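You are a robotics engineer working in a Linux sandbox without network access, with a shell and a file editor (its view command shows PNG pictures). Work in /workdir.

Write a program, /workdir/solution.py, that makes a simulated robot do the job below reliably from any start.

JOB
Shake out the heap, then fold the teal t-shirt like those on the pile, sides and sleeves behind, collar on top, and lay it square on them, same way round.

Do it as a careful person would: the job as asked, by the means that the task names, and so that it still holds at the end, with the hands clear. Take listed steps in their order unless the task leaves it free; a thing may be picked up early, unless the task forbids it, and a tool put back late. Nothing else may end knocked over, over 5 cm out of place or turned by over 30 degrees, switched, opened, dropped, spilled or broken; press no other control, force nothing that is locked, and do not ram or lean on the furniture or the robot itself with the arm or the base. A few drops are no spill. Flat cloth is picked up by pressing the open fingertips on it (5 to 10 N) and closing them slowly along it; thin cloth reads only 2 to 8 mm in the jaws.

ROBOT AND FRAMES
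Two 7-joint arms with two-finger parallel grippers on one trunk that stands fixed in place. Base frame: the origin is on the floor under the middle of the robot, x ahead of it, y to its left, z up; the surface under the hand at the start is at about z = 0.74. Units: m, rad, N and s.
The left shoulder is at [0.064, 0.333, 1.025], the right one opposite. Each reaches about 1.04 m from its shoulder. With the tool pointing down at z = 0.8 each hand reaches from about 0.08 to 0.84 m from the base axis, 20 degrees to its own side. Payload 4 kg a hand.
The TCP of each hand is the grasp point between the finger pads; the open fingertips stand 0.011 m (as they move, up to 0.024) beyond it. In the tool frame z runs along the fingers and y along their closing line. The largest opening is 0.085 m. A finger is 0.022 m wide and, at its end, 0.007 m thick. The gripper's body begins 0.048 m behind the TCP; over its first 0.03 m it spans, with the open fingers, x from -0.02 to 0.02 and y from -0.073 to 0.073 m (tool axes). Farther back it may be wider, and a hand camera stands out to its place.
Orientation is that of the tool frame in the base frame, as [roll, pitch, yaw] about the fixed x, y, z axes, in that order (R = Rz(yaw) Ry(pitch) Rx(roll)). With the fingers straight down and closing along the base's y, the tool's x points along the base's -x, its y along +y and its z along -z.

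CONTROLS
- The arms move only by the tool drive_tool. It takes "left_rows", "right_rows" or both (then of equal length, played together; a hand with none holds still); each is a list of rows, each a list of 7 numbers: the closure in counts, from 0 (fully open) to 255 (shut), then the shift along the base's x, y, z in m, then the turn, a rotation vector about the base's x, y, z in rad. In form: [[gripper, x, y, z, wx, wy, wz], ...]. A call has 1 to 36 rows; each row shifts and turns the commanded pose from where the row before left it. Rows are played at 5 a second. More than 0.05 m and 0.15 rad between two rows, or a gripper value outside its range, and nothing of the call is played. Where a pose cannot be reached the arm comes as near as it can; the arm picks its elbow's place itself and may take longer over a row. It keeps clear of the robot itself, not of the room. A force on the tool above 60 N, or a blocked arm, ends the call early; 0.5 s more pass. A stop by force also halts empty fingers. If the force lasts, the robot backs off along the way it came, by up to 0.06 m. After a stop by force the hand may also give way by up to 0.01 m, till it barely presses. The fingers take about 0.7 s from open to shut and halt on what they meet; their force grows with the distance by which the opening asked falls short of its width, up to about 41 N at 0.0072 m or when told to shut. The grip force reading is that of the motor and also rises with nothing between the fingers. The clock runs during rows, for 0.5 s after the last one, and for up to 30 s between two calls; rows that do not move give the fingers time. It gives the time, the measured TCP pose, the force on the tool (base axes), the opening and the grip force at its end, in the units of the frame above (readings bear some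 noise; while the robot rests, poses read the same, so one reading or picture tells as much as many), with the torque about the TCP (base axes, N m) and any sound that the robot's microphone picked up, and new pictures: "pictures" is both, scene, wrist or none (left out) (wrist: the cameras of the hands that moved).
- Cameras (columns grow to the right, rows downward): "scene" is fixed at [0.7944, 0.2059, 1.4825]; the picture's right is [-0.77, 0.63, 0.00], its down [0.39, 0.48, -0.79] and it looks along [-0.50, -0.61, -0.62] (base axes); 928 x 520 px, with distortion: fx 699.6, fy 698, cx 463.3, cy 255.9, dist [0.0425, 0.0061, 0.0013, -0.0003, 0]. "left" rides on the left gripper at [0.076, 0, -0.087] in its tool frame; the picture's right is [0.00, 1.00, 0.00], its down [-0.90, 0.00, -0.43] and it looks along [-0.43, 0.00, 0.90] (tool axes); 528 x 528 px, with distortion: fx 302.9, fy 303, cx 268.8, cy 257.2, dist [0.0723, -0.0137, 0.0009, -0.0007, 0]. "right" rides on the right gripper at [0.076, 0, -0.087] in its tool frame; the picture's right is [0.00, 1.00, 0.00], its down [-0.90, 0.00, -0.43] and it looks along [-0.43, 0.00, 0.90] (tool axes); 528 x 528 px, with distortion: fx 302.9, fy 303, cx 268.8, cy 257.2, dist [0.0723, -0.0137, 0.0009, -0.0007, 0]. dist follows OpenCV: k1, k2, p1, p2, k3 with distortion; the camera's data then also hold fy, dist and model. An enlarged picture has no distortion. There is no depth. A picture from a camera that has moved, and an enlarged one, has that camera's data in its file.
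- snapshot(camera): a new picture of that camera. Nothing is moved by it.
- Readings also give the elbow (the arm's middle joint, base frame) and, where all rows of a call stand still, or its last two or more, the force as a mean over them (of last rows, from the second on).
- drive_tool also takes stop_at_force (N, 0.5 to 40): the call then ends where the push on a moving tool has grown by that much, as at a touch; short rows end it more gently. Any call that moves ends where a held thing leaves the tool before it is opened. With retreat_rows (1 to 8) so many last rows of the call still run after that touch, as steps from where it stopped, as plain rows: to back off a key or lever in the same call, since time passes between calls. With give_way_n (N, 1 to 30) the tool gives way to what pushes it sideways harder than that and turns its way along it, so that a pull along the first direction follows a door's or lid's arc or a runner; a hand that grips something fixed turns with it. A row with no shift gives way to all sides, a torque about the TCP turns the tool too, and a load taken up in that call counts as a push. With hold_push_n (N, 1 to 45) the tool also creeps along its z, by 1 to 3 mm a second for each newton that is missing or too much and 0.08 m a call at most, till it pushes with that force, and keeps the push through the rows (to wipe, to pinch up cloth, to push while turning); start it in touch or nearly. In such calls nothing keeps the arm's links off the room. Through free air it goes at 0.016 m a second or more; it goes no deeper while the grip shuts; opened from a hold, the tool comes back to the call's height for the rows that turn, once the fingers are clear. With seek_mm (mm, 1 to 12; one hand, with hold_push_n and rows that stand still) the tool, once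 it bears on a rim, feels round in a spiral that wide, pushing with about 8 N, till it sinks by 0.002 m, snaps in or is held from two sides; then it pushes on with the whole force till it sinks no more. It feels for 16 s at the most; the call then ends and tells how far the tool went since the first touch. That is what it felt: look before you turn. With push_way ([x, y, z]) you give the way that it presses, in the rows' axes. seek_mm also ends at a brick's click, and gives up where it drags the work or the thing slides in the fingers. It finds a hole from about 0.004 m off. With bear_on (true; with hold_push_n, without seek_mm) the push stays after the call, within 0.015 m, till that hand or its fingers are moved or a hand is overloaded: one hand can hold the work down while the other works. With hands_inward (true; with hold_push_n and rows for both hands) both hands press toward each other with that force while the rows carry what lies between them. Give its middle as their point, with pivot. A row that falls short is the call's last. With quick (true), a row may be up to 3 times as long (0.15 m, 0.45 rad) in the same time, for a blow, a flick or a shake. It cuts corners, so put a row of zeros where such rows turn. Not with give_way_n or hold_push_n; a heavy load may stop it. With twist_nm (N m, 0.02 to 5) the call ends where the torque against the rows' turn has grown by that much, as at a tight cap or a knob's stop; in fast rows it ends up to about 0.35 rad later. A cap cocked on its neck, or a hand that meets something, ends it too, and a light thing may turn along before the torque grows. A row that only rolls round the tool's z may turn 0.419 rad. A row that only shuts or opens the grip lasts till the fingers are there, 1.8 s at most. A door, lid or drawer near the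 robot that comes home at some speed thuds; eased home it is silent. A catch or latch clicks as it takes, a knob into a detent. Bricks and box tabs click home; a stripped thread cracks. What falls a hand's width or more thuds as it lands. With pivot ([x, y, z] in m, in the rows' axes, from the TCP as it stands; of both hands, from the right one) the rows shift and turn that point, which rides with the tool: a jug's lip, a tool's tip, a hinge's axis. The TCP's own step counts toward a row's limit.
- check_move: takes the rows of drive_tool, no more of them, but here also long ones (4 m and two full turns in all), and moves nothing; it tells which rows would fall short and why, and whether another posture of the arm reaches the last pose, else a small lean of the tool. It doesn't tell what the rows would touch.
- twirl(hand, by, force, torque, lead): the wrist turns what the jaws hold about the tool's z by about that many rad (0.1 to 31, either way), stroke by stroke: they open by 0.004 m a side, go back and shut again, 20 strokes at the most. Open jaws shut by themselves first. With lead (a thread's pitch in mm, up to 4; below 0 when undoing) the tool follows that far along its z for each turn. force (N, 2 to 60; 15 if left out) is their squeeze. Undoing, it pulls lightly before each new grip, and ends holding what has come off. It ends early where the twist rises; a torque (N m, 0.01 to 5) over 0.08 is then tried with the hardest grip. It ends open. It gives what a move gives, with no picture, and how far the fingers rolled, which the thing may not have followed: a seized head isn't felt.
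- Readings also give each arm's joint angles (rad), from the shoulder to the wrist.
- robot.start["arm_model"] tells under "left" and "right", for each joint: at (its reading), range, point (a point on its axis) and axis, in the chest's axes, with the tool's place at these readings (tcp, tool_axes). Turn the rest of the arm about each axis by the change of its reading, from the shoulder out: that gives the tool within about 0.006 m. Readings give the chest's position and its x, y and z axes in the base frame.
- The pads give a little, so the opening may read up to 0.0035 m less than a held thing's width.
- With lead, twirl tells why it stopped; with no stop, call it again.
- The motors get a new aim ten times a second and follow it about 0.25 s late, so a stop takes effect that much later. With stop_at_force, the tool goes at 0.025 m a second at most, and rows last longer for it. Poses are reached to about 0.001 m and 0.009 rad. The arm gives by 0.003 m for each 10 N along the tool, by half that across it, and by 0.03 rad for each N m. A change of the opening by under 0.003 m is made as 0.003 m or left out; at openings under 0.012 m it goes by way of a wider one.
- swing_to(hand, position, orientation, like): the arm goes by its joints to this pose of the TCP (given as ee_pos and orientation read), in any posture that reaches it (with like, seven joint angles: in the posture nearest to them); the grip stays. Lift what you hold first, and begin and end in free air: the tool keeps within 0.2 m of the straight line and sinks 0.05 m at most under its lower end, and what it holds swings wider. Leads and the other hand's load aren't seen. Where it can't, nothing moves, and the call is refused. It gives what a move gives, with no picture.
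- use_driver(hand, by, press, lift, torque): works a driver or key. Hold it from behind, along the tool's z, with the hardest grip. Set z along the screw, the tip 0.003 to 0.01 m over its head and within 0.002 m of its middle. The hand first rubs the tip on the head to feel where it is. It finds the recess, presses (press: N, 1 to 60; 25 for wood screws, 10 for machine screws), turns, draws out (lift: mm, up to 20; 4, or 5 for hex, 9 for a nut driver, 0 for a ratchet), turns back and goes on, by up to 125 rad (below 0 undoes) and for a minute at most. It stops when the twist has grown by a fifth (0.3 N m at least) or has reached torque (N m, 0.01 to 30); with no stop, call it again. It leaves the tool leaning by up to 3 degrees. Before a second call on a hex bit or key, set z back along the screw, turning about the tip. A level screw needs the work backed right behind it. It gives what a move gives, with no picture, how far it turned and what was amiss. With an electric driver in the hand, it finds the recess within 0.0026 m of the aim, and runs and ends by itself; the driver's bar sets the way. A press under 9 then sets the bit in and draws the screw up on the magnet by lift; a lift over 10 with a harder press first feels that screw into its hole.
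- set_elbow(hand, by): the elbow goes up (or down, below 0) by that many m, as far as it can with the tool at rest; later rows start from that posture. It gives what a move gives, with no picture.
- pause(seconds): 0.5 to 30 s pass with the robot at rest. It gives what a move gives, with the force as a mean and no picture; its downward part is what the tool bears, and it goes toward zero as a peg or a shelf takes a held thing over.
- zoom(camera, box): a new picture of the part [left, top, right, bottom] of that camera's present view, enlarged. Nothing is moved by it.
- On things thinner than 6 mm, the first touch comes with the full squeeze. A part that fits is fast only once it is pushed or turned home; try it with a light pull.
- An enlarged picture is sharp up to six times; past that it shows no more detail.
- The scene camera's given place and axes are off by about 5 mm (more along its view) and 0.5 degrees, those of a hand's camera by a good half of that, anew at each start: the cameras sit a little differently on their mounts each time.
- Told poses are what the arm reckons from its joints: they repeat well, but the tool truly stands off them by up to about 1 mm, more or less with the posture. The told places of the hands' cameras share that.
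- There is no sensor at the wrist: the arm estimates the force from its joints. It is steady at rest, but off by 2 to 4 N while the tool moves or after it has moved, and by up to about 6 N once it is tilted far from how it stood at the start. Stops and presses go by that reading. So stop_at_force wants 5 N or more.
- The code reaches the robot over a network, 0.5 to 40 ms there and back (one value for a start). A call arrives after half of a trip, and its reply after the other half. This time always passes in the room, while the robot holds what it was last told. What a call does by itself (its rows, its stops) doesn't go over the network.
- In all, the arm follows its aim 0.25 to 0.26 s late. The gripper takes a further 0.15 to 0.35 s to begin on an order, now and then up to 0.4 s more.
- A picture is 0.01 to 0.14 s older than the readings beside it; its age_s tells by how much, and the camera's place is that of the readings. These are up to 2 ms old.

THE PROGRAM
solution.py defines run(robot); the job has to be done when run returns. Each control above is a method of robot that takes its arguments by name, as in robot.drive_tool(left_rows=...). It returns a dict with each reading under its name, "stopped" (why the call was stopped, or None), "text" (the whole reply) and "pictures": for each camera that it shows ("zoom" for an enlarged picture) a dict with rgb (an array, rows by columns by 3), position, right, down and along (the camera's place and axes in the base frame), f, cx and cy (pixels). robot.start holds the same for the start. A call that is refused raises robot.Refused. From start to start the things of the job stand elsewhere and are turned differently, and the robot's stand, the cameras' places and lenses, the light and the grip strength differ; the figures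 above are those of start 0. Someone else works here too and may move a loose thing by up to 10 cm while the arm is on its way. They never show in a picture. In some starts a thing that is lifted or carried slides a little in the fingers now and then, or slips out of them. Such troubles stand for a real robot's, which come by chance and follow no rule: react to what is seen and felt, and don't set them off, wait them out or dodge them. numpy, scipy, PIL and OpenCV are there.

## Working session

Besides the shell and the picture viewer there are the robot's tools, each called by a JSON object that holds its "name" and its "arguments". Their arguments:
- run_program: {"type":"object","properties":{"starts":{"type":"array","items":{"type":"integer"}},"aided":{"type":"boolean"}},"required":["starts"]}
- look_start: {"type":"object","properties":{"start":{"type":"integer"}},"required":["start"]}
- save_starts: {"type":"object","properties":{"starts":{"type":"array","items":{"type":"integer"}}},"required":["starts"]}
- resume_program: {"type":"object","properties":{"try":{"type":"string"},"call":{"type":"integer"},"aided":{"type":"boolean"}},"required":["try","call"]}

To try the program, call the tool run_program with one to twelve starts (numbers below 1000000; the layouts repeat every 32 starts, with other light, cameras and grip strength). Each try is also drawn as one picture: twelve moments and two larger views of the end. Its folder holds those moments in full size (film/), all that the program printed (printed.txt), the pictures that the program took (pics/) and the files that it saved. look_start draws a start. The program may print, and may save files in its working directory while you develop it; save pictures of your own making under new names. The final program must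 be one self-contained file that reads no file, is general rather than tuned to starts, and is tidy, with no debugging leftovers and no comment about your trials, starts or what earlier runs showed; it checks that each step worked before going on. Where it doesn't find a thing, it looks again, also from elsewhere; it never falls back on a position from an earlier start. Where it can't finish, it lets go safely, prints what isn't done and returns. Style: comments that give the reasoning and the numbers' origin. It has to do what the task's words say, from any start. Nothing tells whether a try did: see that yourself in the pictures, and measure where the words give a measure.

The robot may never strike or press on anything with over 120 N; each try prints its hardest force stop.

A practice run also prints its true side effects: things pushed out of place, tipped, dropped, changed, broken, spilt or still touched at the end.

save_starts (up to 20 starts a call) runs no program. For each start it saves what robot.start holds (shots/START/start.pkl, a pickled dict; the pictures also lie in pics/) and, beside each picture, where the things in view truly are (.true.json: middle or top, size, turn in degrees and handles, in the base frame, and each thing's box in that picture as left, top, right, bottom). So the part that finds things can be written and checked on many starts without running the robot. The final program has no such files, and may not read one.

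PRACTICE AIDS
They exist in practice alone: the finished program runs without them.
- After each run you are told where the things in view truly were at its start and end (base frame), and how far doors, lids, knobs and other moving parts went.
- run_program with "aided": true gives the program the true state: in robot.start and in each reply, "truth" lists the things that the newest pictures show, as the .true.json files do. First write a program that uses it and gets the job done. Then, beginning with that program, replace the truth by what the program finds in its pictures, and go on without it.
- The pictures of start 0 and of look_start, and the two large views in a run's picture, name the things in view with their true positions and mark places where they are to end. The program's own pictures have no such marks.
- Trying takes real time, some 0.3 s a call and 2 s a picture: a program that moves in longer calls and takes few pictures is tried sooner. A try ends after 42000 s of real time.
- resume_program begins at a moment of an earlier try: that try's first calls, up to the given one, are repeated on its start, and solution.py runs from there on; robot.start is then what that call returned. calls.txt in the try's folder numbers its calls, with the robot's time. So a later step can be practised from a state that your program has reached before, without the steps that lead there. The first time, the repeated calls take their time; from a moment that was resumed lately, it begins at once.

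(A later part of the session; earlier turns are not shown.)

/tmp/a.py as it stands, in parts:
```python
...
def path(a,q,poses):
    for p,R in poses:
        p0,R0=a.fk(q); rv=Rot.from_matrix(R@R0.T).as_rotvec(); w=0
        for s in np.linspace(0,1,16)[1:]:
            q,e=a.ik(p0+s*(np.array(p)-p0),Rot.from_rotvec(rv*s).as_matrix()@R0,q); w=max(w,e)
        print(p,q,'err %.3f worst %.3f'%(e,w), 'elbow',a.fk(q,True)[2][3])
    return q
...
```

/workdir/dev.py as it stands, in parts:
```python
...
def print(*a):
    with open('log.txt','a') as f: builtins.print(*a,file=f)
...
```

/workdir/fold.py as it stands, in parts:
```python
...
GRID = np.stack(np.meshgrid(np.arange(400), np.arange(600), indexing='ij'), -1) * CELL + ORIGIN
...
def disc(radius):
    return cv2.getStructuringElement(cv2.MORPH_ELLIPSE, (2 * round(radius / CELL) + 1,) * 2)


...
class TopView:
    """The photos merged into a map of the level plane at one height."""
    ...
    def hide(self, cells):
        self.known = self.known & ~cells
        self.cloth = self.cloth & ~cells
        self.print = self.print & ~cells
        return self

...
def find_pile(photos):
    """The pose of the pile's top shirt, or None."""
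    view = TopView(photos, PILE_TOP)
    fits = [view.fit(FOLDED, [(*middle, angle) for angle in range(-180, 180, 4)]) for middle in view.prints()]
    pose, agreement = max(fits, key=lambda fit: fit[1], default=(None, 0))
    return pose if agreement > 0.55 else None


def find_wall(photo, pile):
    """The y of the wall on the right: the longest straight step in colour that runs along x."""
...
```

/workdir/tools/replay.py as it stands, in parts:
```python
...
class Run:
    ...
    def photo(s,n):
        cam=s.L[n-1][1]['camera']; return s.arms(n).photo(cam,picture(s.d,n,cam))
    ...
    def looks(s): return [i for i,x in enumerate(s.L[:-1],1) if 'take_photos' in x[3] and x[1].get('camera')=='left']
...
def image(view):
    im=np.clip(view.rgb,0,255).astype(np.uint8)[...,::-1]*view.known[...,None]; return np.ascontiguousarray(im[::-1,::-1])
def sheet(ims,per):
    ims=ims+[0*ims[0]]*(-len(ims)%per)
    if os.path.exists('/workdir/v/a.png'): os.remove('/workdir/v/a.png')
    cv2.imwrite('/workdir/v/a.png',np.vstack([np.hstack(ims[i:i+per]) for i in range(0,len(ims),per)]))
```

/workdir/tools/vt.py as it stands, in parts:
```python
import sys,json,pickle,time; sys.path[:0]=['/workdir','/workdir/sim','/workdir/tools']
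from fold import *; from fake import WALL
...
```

View /workdir/v/a.png

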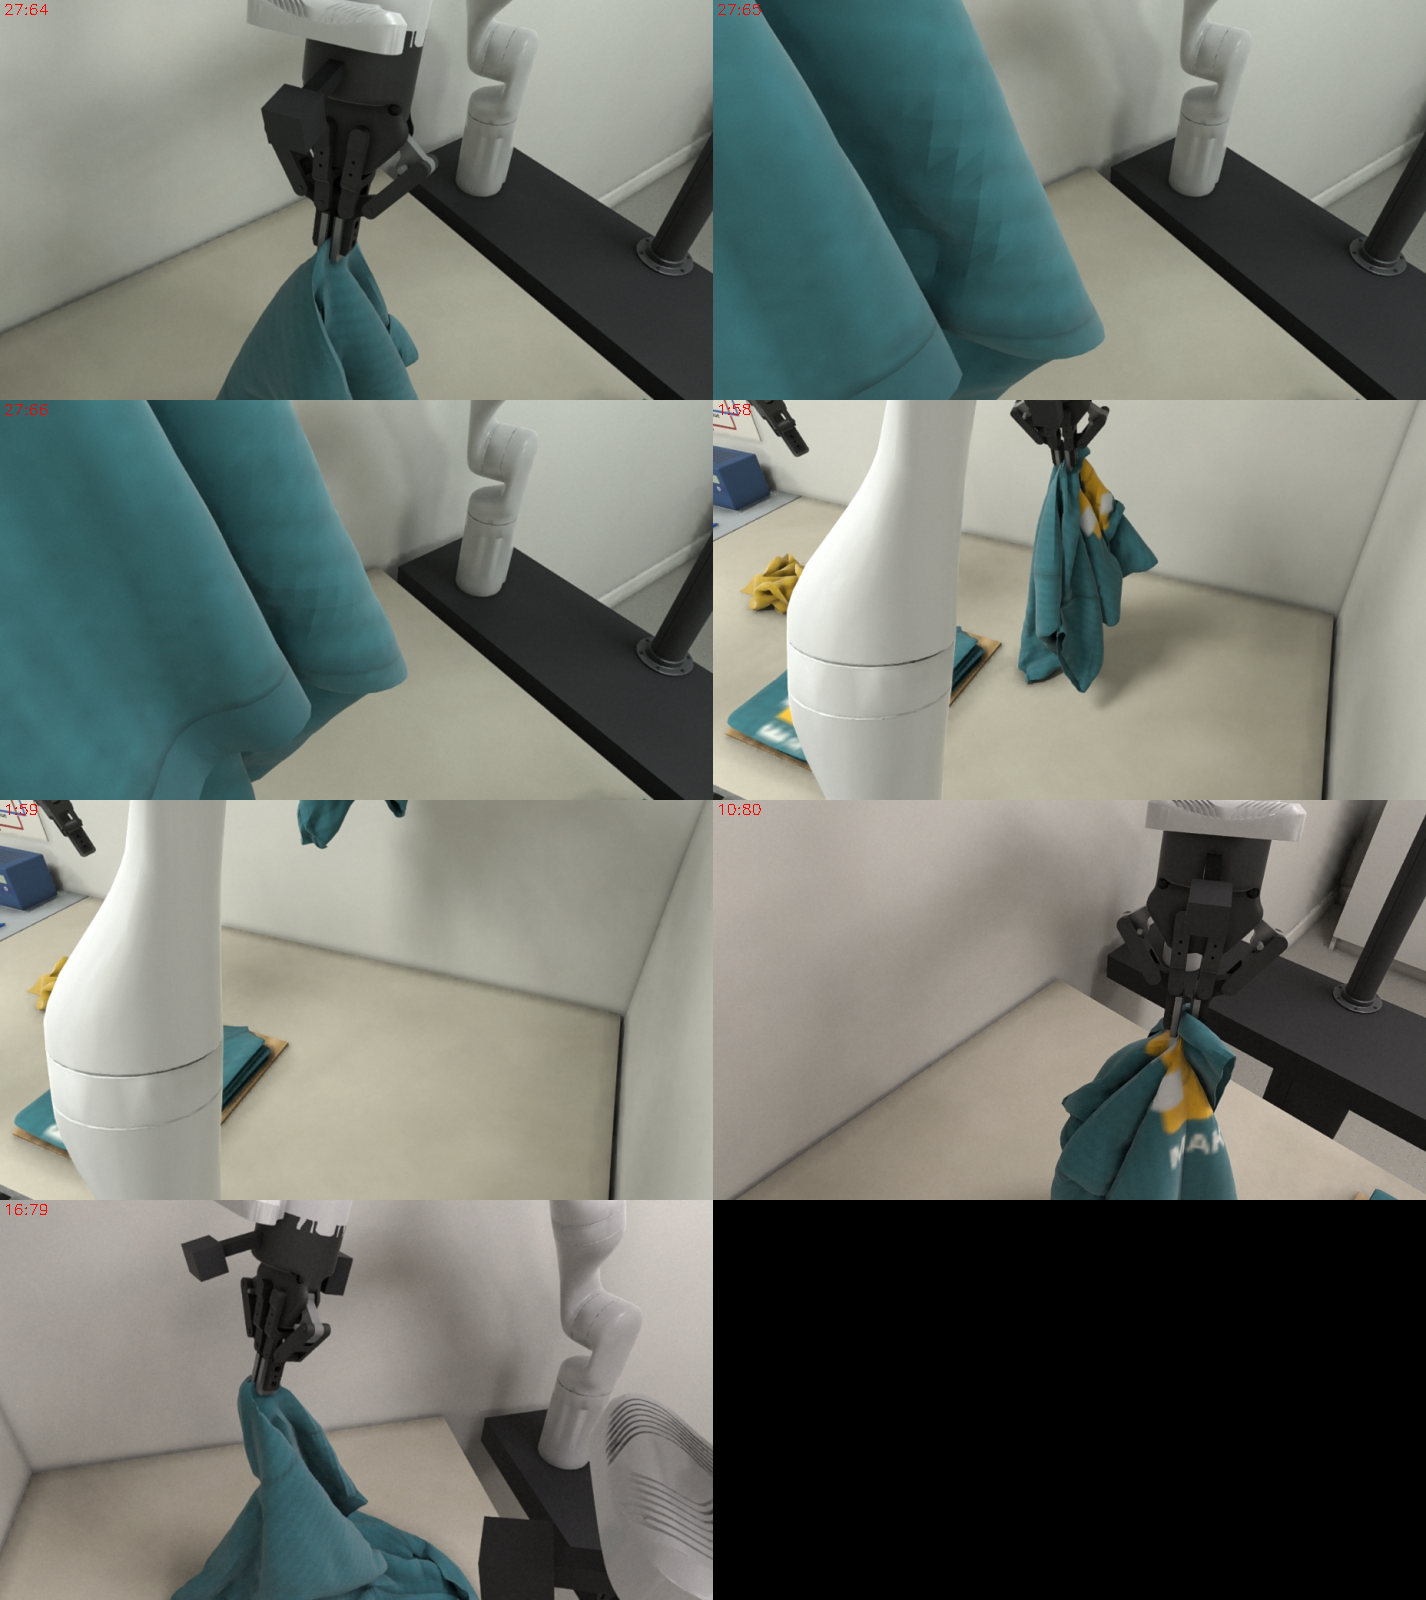

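```bash
cd /workdir/tools; ls ../runs; cat > /tmp/q.py <<'E'
import sys; sys.path.insert(0,'/workdir/tools')
from replay import *
ims=[]
for d in sorted(glob.glob('/workdir/runs/009_*')+glob.glob('/workdir/runs/011_*')):
    R=Run(os.path.basename(d)); n=R.looks()[0]; P=[R.photo(n),R.photo(n+1)]; pile=fold.find_pile(P); v=fold.TopView(P,.74)
    v.hide(cv2.dilate(v.cloth.astype(np.uint8),fold.disc(.03))>0)
    col=cv2.GaussianBlur(np.log(v.rgb),(0,0),1); us=(cv2.erode(v.known.astype(np.uint8),fold.disc(.01))>0)&(fold.GRID[...,0]<pile[0]-.1)
    st=np.roll(col,2,0)-np.roll(col,-2,0); st=np.dstack([st.mean(2),4*(st[...,0]-st[...,2])])*us[...,None]
    s=np.linalg.norm(st.sum(1),axis=1)/(us.sum(1)+30); pk=[i for i in range(2,200) if s[i]>.04 and s[i]==s[i-2:i+3].max()]
    print(R.name,pile.round(3),'wall %.3f'%fold.find_wall(P[1],pile),[(round(fold.GRID[i,0,0],3),round(s[i],2)) for i in pk[::-1]][:3])
    im=image(fold.TopView(P,.74))[200:,100:500]; cv2.putText(im,R.name,(3,14),0,.5,(0,0,255),1); ims.append(im)
sheet(ims,5)
E
python /tmp/q.py | sed 's/np.float[0-9]*//g'
```

```text
002_start1
004_start0
005_start0
006_start27
006_start28
006_start29
006_start30
007_start11
007_start19
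007_start20
007_start24
007_start27
007_start28
007_start29
007_start3
007_start30
007_start31
007_start4
007_start7
008_start11
008_start19
008_start20
008_start24
008_start27
008_start28
008_start29
008_start3
008_start30
008_start31
008_start7
009_start0
009_start1
009_start10
009_start12
009_start16
009_start19
009_start2
009_start23
009_start29
009_start31
009_start5
009_start9
010_start0
010_start1
010_start10
010_start19
010_start5
010_start9
011_start0
011_start1
011_start10
011_start16
011_start19
011_start2
011_start23
011_start27
011_start29
011_start31
011_start5
011_start9
009_start0 [  0.375   0.126 -11.101] wall -0.583 [((0.195), (1.37)), ((0.165), (0.64))]
009_start1 [0.377 0.048 0.957] wall -0.690 [((0.192), (1.47)), ((0.16), (0.69))]
009_start10 [ 0.477  0.3   -0.969] wall -0.487 [((0.295), (0.71)), ((0.198), (0.88)), ((0.162), (0.65))]
009_start12 [ 0.411  0.163 -5.697] wall -0.535 [((0.243), (0.41)), ((0.198), (0.91)), ((0.162), (0.66))]
009_start16 [ 0.422  0.19  -6.318] wall -0.492 [((0.243), (0.49)), ((0.195), (0.58)), ((0.158), (0.62))]
009_start19 [ 0.383  0.235 -8.014] wall -0.482 [((0.195), (1.13)), ((0.165), (0.51))]
009_start2 [ 0.42   0.148 11.249] wall -0.537 [((0.243), (0.61)), ((0.192), (0.96)), ((0.16), (0.69))]
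009_start23 [0.37  0.264 2.096] wall -0.495 [((0.198), (0.81)), ((0.19), (0.79)), ((0.168), (0.44))]
009_start29 [ 0.432  0.223 -0.451] wall -0.487 [((0.298), (0.72)), ((0.2), (0.84)), ((0.165), (0.67))]
009_start31 [ 0.375  0.31  -7.862] wall -0.490 [((0.195), (1.37)), ((0.162), (0.59))]
009_start5 [0.405 0.203 0.254] wall -0.573 [((0.243), (0.58)), ((0.195), (0.9)), ((0.16), (0.72))]
009_start9 [0.364 0.336 3.117] wall -0.500 [((0.192), (1.55)), ((0.162), (0.68))]
011_start0 [  0.375   0.126 -11.101] wall -0.583 [((0.195), (1.37)), ((0.165), (0.64))]
011_start1 [0.377 0.048 0.957] wall -0.690 [((0.192), (1.47)), ((0.16), (0.69))]
011_start10 [ 0.477  0.3   -0.969] wall -0.487 [((0.295), (0.71)), ((0.198), (0.88)), ((0.162), (0.65))]
011_start16 [ 0.423  0.192 -7.212] wall -0.492 [((0.243), (0.49)), ((0.195), (0.57)), ((0.158), (0.62))]
011_start19 [ 0.383  0.235 -8.007] wall -0.482 [((0.195), (1.09)), ((0.165), (0.5))]
011_start2 [ 0.42   0.151 10.356] wall -0.537 [((0.243), (0.61)), ((0.192), (0.96)), ((0.16), (0.69))]
011_start23 [0.37  0.264 1.985] wall -0.495 [((0.198), (0.81)), ((0.19), (0.78)), ((0.168), (0.44))]
011_start27 [ 0.345  0.279 -1.61 ] wall -0.492 [((0.198), (1.46)), ((0.168), (0.63))]
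011_start29 [ 0.433  0.222 -0.477] wall -0.487 [((0.298), (0.72)), ((0.2), (0.85)), ((0.165), (0.67))]
011_start31 [ 0.375  0.31  -7.862] wall -0.490 [((0.195), (1.37)), ((0.162), (0.59))]
011_start5 [0.405 0.203 0.11 ] wall -0.575 [((0.243), (0.57)), ((0.195), (0.88)), ((0.162), (0.72))]
011_start9 [0.363 0.336 2.966] wall -0.490 [((0.192), (1.58)), ((0.162), (0.68))]
```

View /workdir/v/a.png

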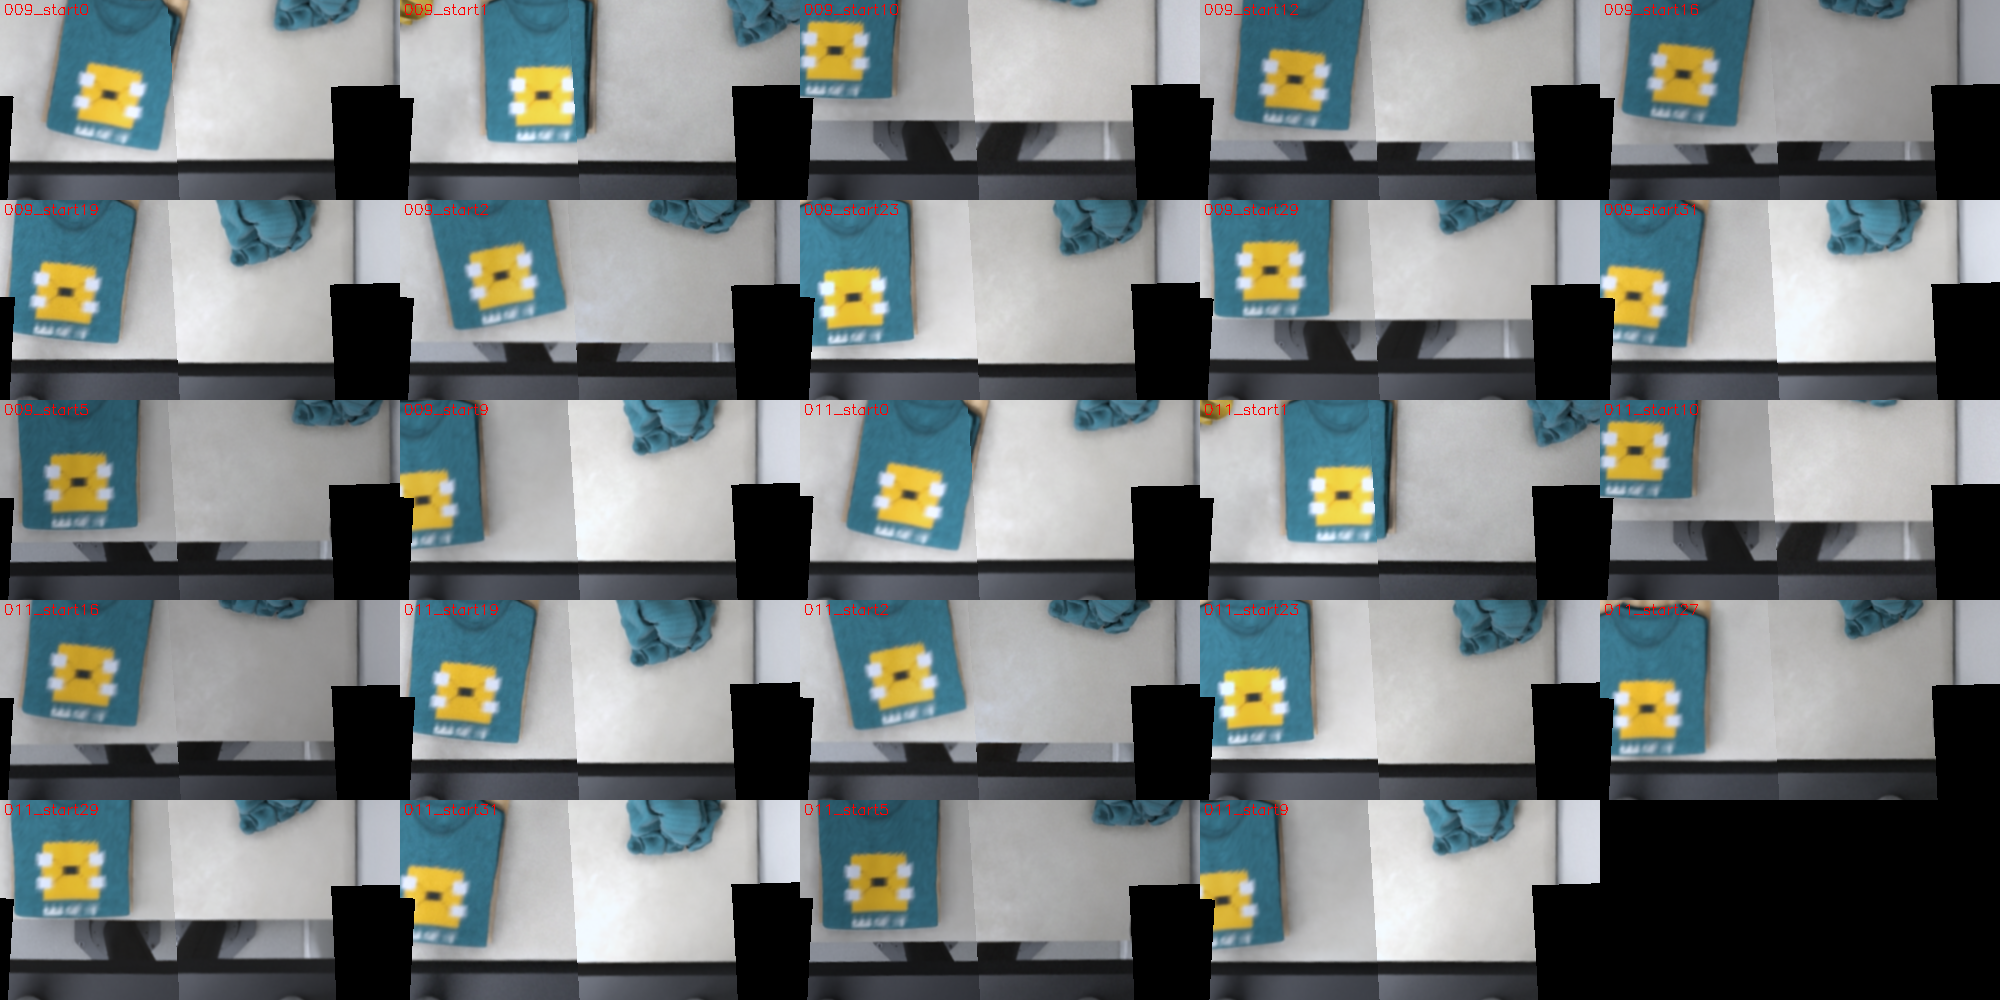

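```bash
cd /workdir; ls; cat solution.py; sed -n 1,420p fold.py
```

```text
__pycache__
dev.py
exp1.py
exp2.py
fold.py
logbot.py
pics
runs
shots
sim
solution.py
start0
tools
v
import sys; sys.path.insert(0,'/workdir')
import numpy as np, traceback, shutil
import fold, logbot
from logbot import log
fold.print=log
S=(0.033,0.017,0)
V={0:(.05,.05,7,(0,)),1:(.05,.05,9,(0,)),2:(.05,.07,7,S),5:(.035,.05,7,(0,)),9:(.05,.05,6,(0,)),10:(.05,.07,7,(0,)),
   16:(.035,.035,9,(0,)),19:(.05,.05,7,S),23:(.06,.06,7,(0,)),27:(.05,.05,7,(0,)),29:(.05,.05,9,S),31:(.05,.07,9,(0,))}
def run(robot):
    shutil.copy('/workdir/fold.py','fold_used.txt')
    fold.PINCH_WIDTH,fold.FOLD_PINCH_WIDTH,fold.PUSH,fold.CLOSING=v=V[logbot.start_number()%32]; log('variant',v)
    try: fold.run(logbot.Logged(robot,8400))
    except (Exception,logbot.Abort): log(traceback.format_exc()); print('failed')
"""Shake out a heaped t-shirt, fold it like those on the pile and lay it on them.

Opening.  Whatever point of a shirt is held, the cloth that hangs lowest is a hem
corner or a sleeve, and from either of those it is the other one across the
diagonal.  So the hands take the lowest tip in turn; the tip is first trailed onto
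the table, where one picture gives its place.  Laid down from the diagonal, the shirt
shows the shoulder above the held hem corner, and from that side it hangs flat.

Folding.  Cloth that is lifted along a line falls into a fold on that line.  The
shirt is lifted by the cross fold, which puts the hem behind, and then by one side
fold, which puts that side and sleeve behind.  The other side goes under as the shirt
is lowered onto the pile in a zigzag.

Lengths are in m and angles in degrees.  A garment's own axes are x towards its collar
and y to the left of that, seen from above.
"""
import cv2
import numpy as np
from scipy.optimize import least_squares
from scipy.spatial.transform import Rotation

HANDS = ('left', 'right')
TABLE = 0.74
PILE_TOP = TABLE + 0.044        # a board of 0.006 and two shirts of 0.019 each

# The arm's links, from its model.  Poses are planned for the fingertips, where the
# cloth leaves the hand; they stand 0.011 to 0.024 beyond the TCP.
UPPER_ARM, FOREARM, WRIST_TO_TCP, TCP_TO_TIP = 0.42, 0.314, 0.309, 0.022
WIDE = 0.085
EMPTY = 0.0008                  # shut jaws read 0, one layer of jersey 0.0012


def mirrored(half):
    half = np.array(half, float)
    return np.vstack([half, half[::-1] * [1, -1]])


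# Outlines measured in pictures from above, with the middle of the print as origin.
HEM, SEAM, COLLAR = -0.37, 0.23, 0.252
CROSS_FOLD, SIDE_FOLD = -0.113, 0.137
SHOULDER = (0.202, 0.222)
NECK = [(0.235, 0.085), (COLLAR, 0.072), (0.238, 0.04)]
SLEEVE = [(0.015, SEAM), (-0.012, 0.255), (0.10, 0.347)]
SHIRT = mirrored([(HEM, SEAM), *SLEEVE, SHOULDER, *NECK])
HALVED = mirrored([(CROSS_FOLD, SEAM), *SLEEVE, SHOULDER, *NECK])
FOLDED = mirrored([(-0.109, 0.138), (0.216, 0.138), (0.228, 0.085), (0.242, 0.072), (0.23, 0.04)])
PRINT_AREA = 0.013              # its yellow part, in square metres
DIAGONAL = 0.74                 # from a hem corner to the far sleeve
TIP_INSET = 0.03
PINCH_WIDTH = 0.05
FOLD_PINCH_WIDTH = 0.05
PUSH = 7
CLOSING = (0,)


class Setback(Exception):
    """A step did not work; the shirt has to be put down and looked at afresh."""


def heading(angle):
    return np.array([np.cos(np.radians(angle)), np.sin(np.radians(angle))])


def bearing(vector):
    return np.degrees(np.arctan2(vector[1], vector[0]))


def wrapped(angle):
    return (angle + 180) % 360 - 180


def placed(pose, points):
    """Points in a garment's own axes, for the garment at pose (x, y, angle)."""
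    c, s = heading(pose[2])
    return np.asarray(points, float) @ [[c, s], [-s, c]] + pose[:2]


def own(pose, points):
    """The inverse of placed."""
    c, s = heading(pose[2])
    return (np.asarray(points, float) - pose[:2]) @ [[c, -s], [s, c]]


# ------------------------------------------------------------------------ vision

CELL = 0.0025
ORIGIN = np.array([0.1, -0.85])
GRID = np.stack(np.meshgrid(np.arange(400), np.arange(600), indexing='ij'), -1) * CELL + ORIGIN


def project(picture, points):
    """The pixels of base frame points."""
    p = points - np.asarray(picture['position'])
    depth = p @ picture['along']
    x, y = (p @ picture[axis] / np.maximum(depth, 1e-3) for axis in ('right', 'down'))
    x, y = np.clip(x, -1.6, 1.6), np.clip(y, -1.6, 1.6)     # the lens model ends there
    k1, k2, p1, p2, k3 = picture.get('dist', np.zeros(5))
    r2 = x * x + y * y
    gain = 1 + r2 * (k1 + r2 * (k2 + r2 * k3))
    u = (x * gain + 2 * p1 * x * y + p2 * (r2 + 2 * x * x)) * picture['f'] + picture['cx']
    v = (y * gain + 2 * p2 * x * y + p1 * (r2 + 2 * y * y)) * picture.get('fy', picture['f']) + picture['cy']
    return u.astype(np.float32), v.astype(np.float32)


def disc(radius):
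    return cv2.getStructuringElement(cv2.MORPH_ELLIPSE, (2 * round(radius / CELL) + 1,) * 2)


def area_of(outline, margin=0.0):
    """The cells that an outline covers, grown or shrunk by a margin."""
    cells = np.zeros(GRID.shape[:2], np.uint8)
    corners = (np.asarray(outline) - ORIGIN)[:, ::-1] / CELL
    cv2.fillPoly(cells, [np.round(corners).astype(np.int32)], 1)
    return (cv2.dilate if margin > 0 else cv2.erode)(cells, disc(abs(margin))) > 0


def blobs(cells, least):
    """The connected parts of at least that area, the largest first."""
    count, labels, stats, _ = cv2.connectedComponentsWithStats(cells.astype(np.uint8))
    sizes = stats[:, cv2.CC_STAT_AREA] * CELL ** 2
    return [labels == i for i in sorted(range(1, count), key=lambda i: -sizes[i]) if sizes[i] >= least]


def sample(image, points):
    """Values of a map at points between its cells."""
    at = np.clip((np.asarray(points) - ORIGIN) / CELL, 0, np.array(image.shape) - 1.001)
    i, j = at.astype(int).T
    a, b = (at % 1).T
    return ((image[i, j] * (1 - b) + image[i, j + 1] * b) * (1 - a)
            + (image[i + 1, j] * (1 - b) + image[i + 1, j + 1] * b) * a)


def along_edges(outline, step=0.008):
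    return np.vstack([np.linspace(a, b, max(1, round(np.linalg.norm(b - a) / step)), endpoint=False)
                      for a, b in zip(outline, np.roll(outline, -1, 0))])


class Photo:
    """A picture from an open hand, with what is needed to leave the robot out of it."""

    def __init__(self, picture, other_arm):
        self.picture = picture
        self.eye = np.asarray(picture['position'])
        self.other_arm = other_arm      # as balls: (middle, radius)
        rgb = cv2.GaussianBlur(np.asarray(picture['rgb'], np.float32), (0, 0), 0.8) + 1
        v, u = np.indices(rgb.shape[:2])
        u, v = (u - picture['cx']) / picture['f'], (v - picture['cy']) / picture['f']
        # The open fingers reach into the picture's lower corners, the palm into its bottom.
        clear = ~((v > 0.11) & (abs(u) > 0.31) | (v > 0.55))
        self.clear = clear.astype(np.uint8)
        # Table and walls are near grey, so they give the colour cast.
        grey = clear & (rgb.min(2) > 0.62 * rgb.max(2)) & (rgb.min(2) > 60)
        cast = np.median(rgb[grey], 0) if grey.sum() > 2000 else np.ones(3)
        self.rgb = rgb / (cast / cast.mean()).astype(np.float32)


class TopView:
    """The photos merged into a map of the level plane at one height."""

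    def __init__(self, photos, height):
        plane = np.dstack([GRID, np.full(GRID.shape[:2], height)])
        best = np.zeros(GRID.shape[:2])
        self.rgb = np.ones(plane.shape, np.float32)
        for photo in photos:
            u, v = project(photo.picture, plane)
            ray = plane - photo.eye
            ray /= np.linalg.norm(ray, axis=2, keepdims=True)
            # The steepest view counts, since it shifts raised cloth the least.
            steep = -ray[..., 2] * cv2.remap(photo.clear, u, v, cv2.INTER_NEAREST)
            for middle, radius in photo.other_arm:
                offset = middle - photo.eye
                steep[ray @ offset > np.sqrt(max(offset @ offset - radius ** 2, 0))] = 0
            seen = cv2.remap(photo.rgb, u, v, cv2.INTER_LINEAR, borderMode=cv2.BORDER_REPLICATE)
            self.rgb[steep > best] = seen[steep > best]
            best = np.maximum(best, steep)
        self.known = best > 0.5
        red, green, blue = self.rgb.transpose(2, 0, 1)
        # Red over the other two is 0.45 to 0.7 in the teal cloth, over 0.85 elsewhere.
        teal = self.known & (red < 0.39 * (green + blue)) & (green + blue > 2 * red + 16)
        teal = cv2.morphologyEx(teal.astype(np.uint8), cv2.MORPH_OPEN, disc(CELL)) > 0
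        # Yellow with cloth round it is the print; the white parts of that are holes to fill.
        yellow = self.known & (blue < 0.66 * green) & (red > green) & (red > 60)
        self.print = np.zeros_like(teal)
        for blob in blobs(yellow, 0.0004):
            rim = (cv2.dilate(blob.astype(np.uint8), disc(0.015)) > 0) & ~blob & self.known
            if teal[rim].mean() > 0.3:
                self.print |= blob
        cloth = cv2.morphologyEx((teal | self.print).astype(np.uint8), cv2.MORPH_CLOSE, disc(0.005))
        contours, _ = cv2.findContours(cloth, cv2.RETR_EXTERNAL, cv2.CHAIN_APPROX_SIMPLE)
        self.cloth = (cv2.drawContours(cloth, contours, -1, 1, -1) > 0) & self.known

    def hide(self, cells):
        self.known = self.known & ~cells
        self.cloth = self.cloth & ~cells
        self.print = self.print & ~cells
        return self

    def fit(self, outline, guesses):
        """The pose that lays an outline on the cloth's edges, and the share of it that agrees."""
        bare = cv2.dilate((self.known & ~self.cloth).astype(np.uint8), disc(CELL)) > 0
        edge = self.cloth & bare
        gap = cv2.distanceTransform((~edge).astype(np.uint8), cv2.DIST_L2, 5) * CELL
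        known = cv2.erode(self.known.astype(np.uint8), disc(0.005)).astype(np.float32)
        points = along_edges(outline)

        def agreement(pose, within):
            at = placed(pose, points)
            seen = sample(known, at)
            # Points that can't be seen count a little against a pose.
            return (seen * np.clip(1.5 - sample(gap, at) / within, 0, 1)).sum() / (seen.sum() + 15)

        pose = np.array(max(guesses, key=lambda guess: agreement(np.array(guess), 0.02)), float)
        for scale in (0.015, 0.004):
            seen = points[sample(known, placed(pose, points)) > 0.5]
            if len(seen) > 10:
                pose = least_squares(lambda p: sample(gap, placed(p, seen)), pose, loss='cauchy', f_scale=scale,
                                     x_scale=[0.01, 0.01, 3], diff_step=None, max_nfev=40).x
        return pose, agreement(pose, 0.008)

    def search(self, outline):
        """For each turn of an outline, the place where it covers the most cloth and the least table."""
        coarse = 4
        votes = np.where(self.cloth, 1, -1).astype(np.float32) * self.known
        votes = cv2.resize(votes, None, fx=1 / coarse, fy=1 / coarse, interpolation=cv2.INTER_AREA)
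        reach = int(np.linalg.norm(outline, axis=1).max() / (coarse * CELL)) + 1
        found = []
        for angle in range(-180, 180, 5):
            stencil = np.zeros((2 * reach + 1,) * 2, np.float32)
            corners = placed(np.array([0, 0, angle]), outline)[:, ::-1] / (coarse * CELL) + reach
            cv2.fillPoly(stencil, [np.round(corners).astype(np.int32)], 1)
            score = cv2.filter2D(votes, -1, stencil, borderType=cv2.BORDER_CONSTANT)
            cell = np.array(np.unravel_index(score.argmax(), score.shape))
            found.append((score.max(), [*(ORIGIN + (cell * coarse + (coarse - 1) / 2) * CELL), angle]))
        found.sort(key=lambda entry: -entry[0])
        return [pose for score, pose in found if score >= 0.9 * found[0][0]] or [found[0][1]]

    def prints(self):
        """The middles of the prints that show nearly whole."""
        joined = cv2.morphologyEx(self.print.astype(np.uint8), cv2.MORPH_CLOSE, disc(0.005))
        return [GRID[blob].mean(0) for blob in blobs(joined, 0.8 * PRINT_AREA)]

    def covered(self, outline):
        """The share of the visible cells inside an outline that show cloth."""
        inside = area_of(outline, -0.008) & self.known
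        return self.cloth[inside].sum() / max(inside.sum(), 1)


def find_pile(photos):
    """The pose of the pile's top shirt, or None."""
    view = TopView(photos, PILE_TOP)
    fits = [view.fit(FOLDED, [(*middle, angle) for angle in range(-180, 180, 4)]) for middle in view.prints()]
    pose, agreement = max(fits, key=lambda fit: fit[1], default=(None, 0))
    return pose if agreement > 0.55 else None


def find_wall(photo, pile):
    """The y of the wall on the right: the longest straight step in colour that runs along x."""
    view = TopView([photo], TABLE)
    view.hide(cv2.dilate(view.cloth.astype(np.uint8), disc(0.03)) > 0)
    colour = cv2.GaussianBlur(np.log(view.rgb), (0, 0), 1)
    usable = cv2.erode(view.known.astype(np.uint8), disc(0.015)) > 0
    usable &= (abs(GRID[..., 0] - pile[0] - 0.25) < 0.3) & (abs(GRID[..., 1] - pile[1] + 0.7) < 0.17)
    # Shadows change the brightness gradually and leave the tint, so the tint weighs more.
    step = np.roll(colour, 2, 1) - np.roll(colour, -2, 1)
    step = np.dstack([step.mean(2), 4 * (step[..., 0] - step[..., 2])]) * usable[..., None]
    strength = np.linalg.norm(step.sum(0), axis=1) / (usable.sum(0) + 30)
    return GRID[0, strength.argmax(), 1] if strength.max() > 0.04 else None


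# ------------------------------------------------------------------------ motion

def spot(xy, z, yaw, tilt=0.0):
    """A waypoint: the fingertips' place, the camera's side, and the outward tilt that is wanted."""
    return np.array([xy[0], xy[1], z, yaw, tilt], float)


class Arms:
    """Moves the hands along waypoints and watches what they hold."""

    def __init__(self, robot):
        self.robot = robot
        self.state = dict(robot.start)
        chest = np.array(self.state['chest position'])
        self.shoulder = {hand: chest + self.state['arm_model'][hand]['point'][1] for hand in HANDS}
        self.opening = dict.fromkeys(HANDS, WIDE)
        self.holding = set()
        self.at = {}

    def call(self, name, **arguments):
        try:
            reply = getattr(self.robot, name)(**arguments)
        except self.robot.Refused as refusal:
            reply = dict(self.robot.pause(seconds=0.5), stopped=f'refused: {refusal}')
        self.state.update(reply)
        return reply

    def tcp(self, hand):
        return np.array(self.state[hand + '_ee_pos']), Rotation.from_euler('xyz', self.state[hand + '_orientation'])

    def tip(self, hand):
        position, turn = self.tcp(hand)
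        return position + turn.apply([0, 0, TCP_TO_TIP])

    def outward(self, hand, xy):
        return bearing(np.asarray(xy) - self.shoulder[hand][:2])

    def facing(self, hand, xy, z, tilt=0.0):
        """A waypoint with the camera on the far side, where the wrist is in the middle of its range."""
        return spot(xy, z, self.outward(hand, xy), tilt)

    def pose(self, hand, point):
        """The TCP pose for a waypoint.  The tool tilts in the arm's plane, as little as the joints allow."""
        offset = point[:3] - self.shoulder[hand]
        tilt = np.radians(np.arange(-25, 95, 0.25))
        out = np.hypot(*offset[:2]) - (WRIST_TO_TCP + TCP_TO_TIP) * np.sin(tilt)
        up = offset[2] + (WRIST_TO_TCP + TCP_TO_TIP) * np.cos(tilt)
        span = np.hypot(out, up)
        forearm = np.arctan2(out, up) + np.arccos(
            np.clip((span ** 2 + FOREARM ** 2 - UPPER_ARM ** 2) / (2 * span * FOREARM), -1, 1))
        # The elbow allows spans from 0.24 to 0.73 and the wrist bends by 2.04 rad; keep some reserve.
        beyond = (np.maximum(span - 0.70, 0) + np.maximum(0.26 - span, 0)
                  + 0.2 * np.maximum(np.pi - tilt - forearm - 1.92, 0))
        tilt = tilt[np.argmin(100 * beyond + abs(tilt - np.radians(point[4])))]
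        axis = np.append(heading(bearing(offset) - 90), 0)
        turn = Rotation.from_rotvec(axis * tilt) * Rotation.from_euler('xz', [180, point[3]], degrees=True)
        return point[:3] - turn.apply([0, 0, TCP_TO_TIP]), turn

    def row(self, hand, shift=(0, 0, 0), turn=(0, 0, 0)):
        return [float(value) for value in (255 * max(1 - self.opening[hand] / WIDE, 0), *shift, *turn)]

    def drive(self, rows, **options):
        return self.call('drive_tool', **{hand + '_rows': rows[hand] for hand in rows}, **options)

    def check_hold(self):
        lost = {hand for hand in self.holding if self.state[hand + '_width'] < EMPTY}
        self.holding -= lost
        if lost:
            raise Setback('no cloth in the %s hand' % ' and '.join(sorted(lost)))

    def move(self, paths, speed=0.25, most_rows=24):
        """Take each hand through its waypoints; the hands reach their nth waypoints together."""
        track = {hand: [self.at[hand]] for hand in paths}
        for leg in range(max(map(len, paths.values()))):
            ends = {hand: (track[hand][-1], path[min(leg, len(path) - 1)]) for hand, path in paths.items()}
            length = max(np.linalg.norm((b - a)[:3]) for a, b in ends.values())
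            for count in range(int(length / (0.2 * speed) + 1), 80):
                points = {hand: np.linspace(a, b, count + 1) for hand, (a, b) in ends.items()}
                turns = [Rotation.concatenate([self.pose(hand, p)[1] for p in points[hand]]) for hand in paths]
                if max((turn[1:] * turn[:-1].inv()).magnitude().max() for turn in turns) < 0.28:
                    break
            for hand in paths:
                track[hand] += list(points[hand][1:])
        done, last, stops = 0, len(track[hand]) - 1, 0
        while done < last:
            # Short calls, so that a lost grip is noticed soon.
            upto = done + int(np.ceil((last - done) / np.ceil((last - done) / most_rows)))
            rows = {}
            for hand in paths:
                poses = [self.tcp(hand)] + [self.pose(hand, p) for p in track[hand][done + 1:upto + 1]]
                rows[hand] = [self.row(hand, q - p, (s * r.inv()).as_rotvec())
                              for (p, r), (q, s) in zip(poses, poses[1:])]
            steps = np.vstack(list(rows.values()))
            quick = (np.linalg.norm(steps[:, 1:4], axis=1).max() > 0.0499
                     or np.linalg.norm(steps[:, 4:], axis=1).max() > 0.1499)
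            stopped = self.drive(rows, quick=bool(quick))['stopped']
            misses = [sum(np.linalg.norm(track[hand][i][:3] - self.tip(hand)) for hand in paths)
                      for i in range(done + 1, upto + 1)]
            # A row that can't be reached also ends a call, without counting as a stop.
            stopped = stopped or misses[-1] > 0.03 and 'a hand fell short of its aim'
            done = done + 1 + int(np.argmin(misses)) if stopped else upto
            stops += bool(stopped)
            for hand in paths:
                self.at[hand] = np.append(self.tip(hand), track[hand][done][3:]) if stopped else track[hand][done]
            self.check_hold()
            if stopped and (stops > 3 or 'force' in stopped or 'block' in stopped):
                raise Setback(stopped)

    def feel(self, shifts, force):
        """Creep by the shifts until something resists.  Tells whether it did."""
        count = int(max(map(np.linalg.norm, shifts.values())) / 0.045) + 1
        stopped = self.drive({hand: [self.row(hand, np.divide(shift, count))] * count
                              for hand, shift in shifts.items()}, stop_at_force=force)['stopped']
        for hand in shifts:
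            self.at[hand] = np.append(self.tip(hand), self.at[hand][3:])
        self.check_hold()
        return bool(stopped)

    def grip(self, hands, opening):
        self.opening.update(dict.fromkeys(hands, opening))
        self.holding = self.holding - set(hands) if opening else self.holding | set(hands)
        self.drive({hand: [self.row(hand)] for hand in hands})
        self.check_hold()

    def press(self, hands, rows):
        return self.drive({hand: [self.row(hand)] * rows for hand in hands}, hold_push_n=PUSH, push_way=[0, 0, -1])

    def pinch(self, targets, opening, clearance=0.015):
        """Pick up flat cloth: press the open fingertips on it at the targets and close them along it."""
        self.opening.update(dict.fromkeys(targets, opening))
        self.move({hand: [p + [0, 0, 0.09, 0, 0], p + [0, 0, clearance, 0, 0]] for hand, p in targets.items()}, 0.4)
        # The hands creep down by 0.003 a row, and go no deeper while they shut.
        rows = int(clearance / 0.003) + 1
        for _ in range(6):
            self.press(targets, rows)
            rows = 3
            if min(self.state[hand + '_contact_force'][2] for hand in targets) < PUSH - 3:
                continue
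            for width in CLOSING:
                self.opening.update({hand: min(width, self.opening[hand]) for hand in targets})
                stopped = self.press(targets, 1)['stopped']
                if stopped:
                    break
            if not stopped:
                break
            # Fingers that stick and slip read as a dropped thing; press again from where they stand.
            self.opening.update({hand: self.state[hand + '_width'] for hand in targets
                                 if self.state[hand + '_width'] > 0.012})
        for hand in targets:
            self.at[hand] = np.append(self.tip(hand), self.at[hand][3:])
        if any(self.opening[hand] for hand in targets):
```

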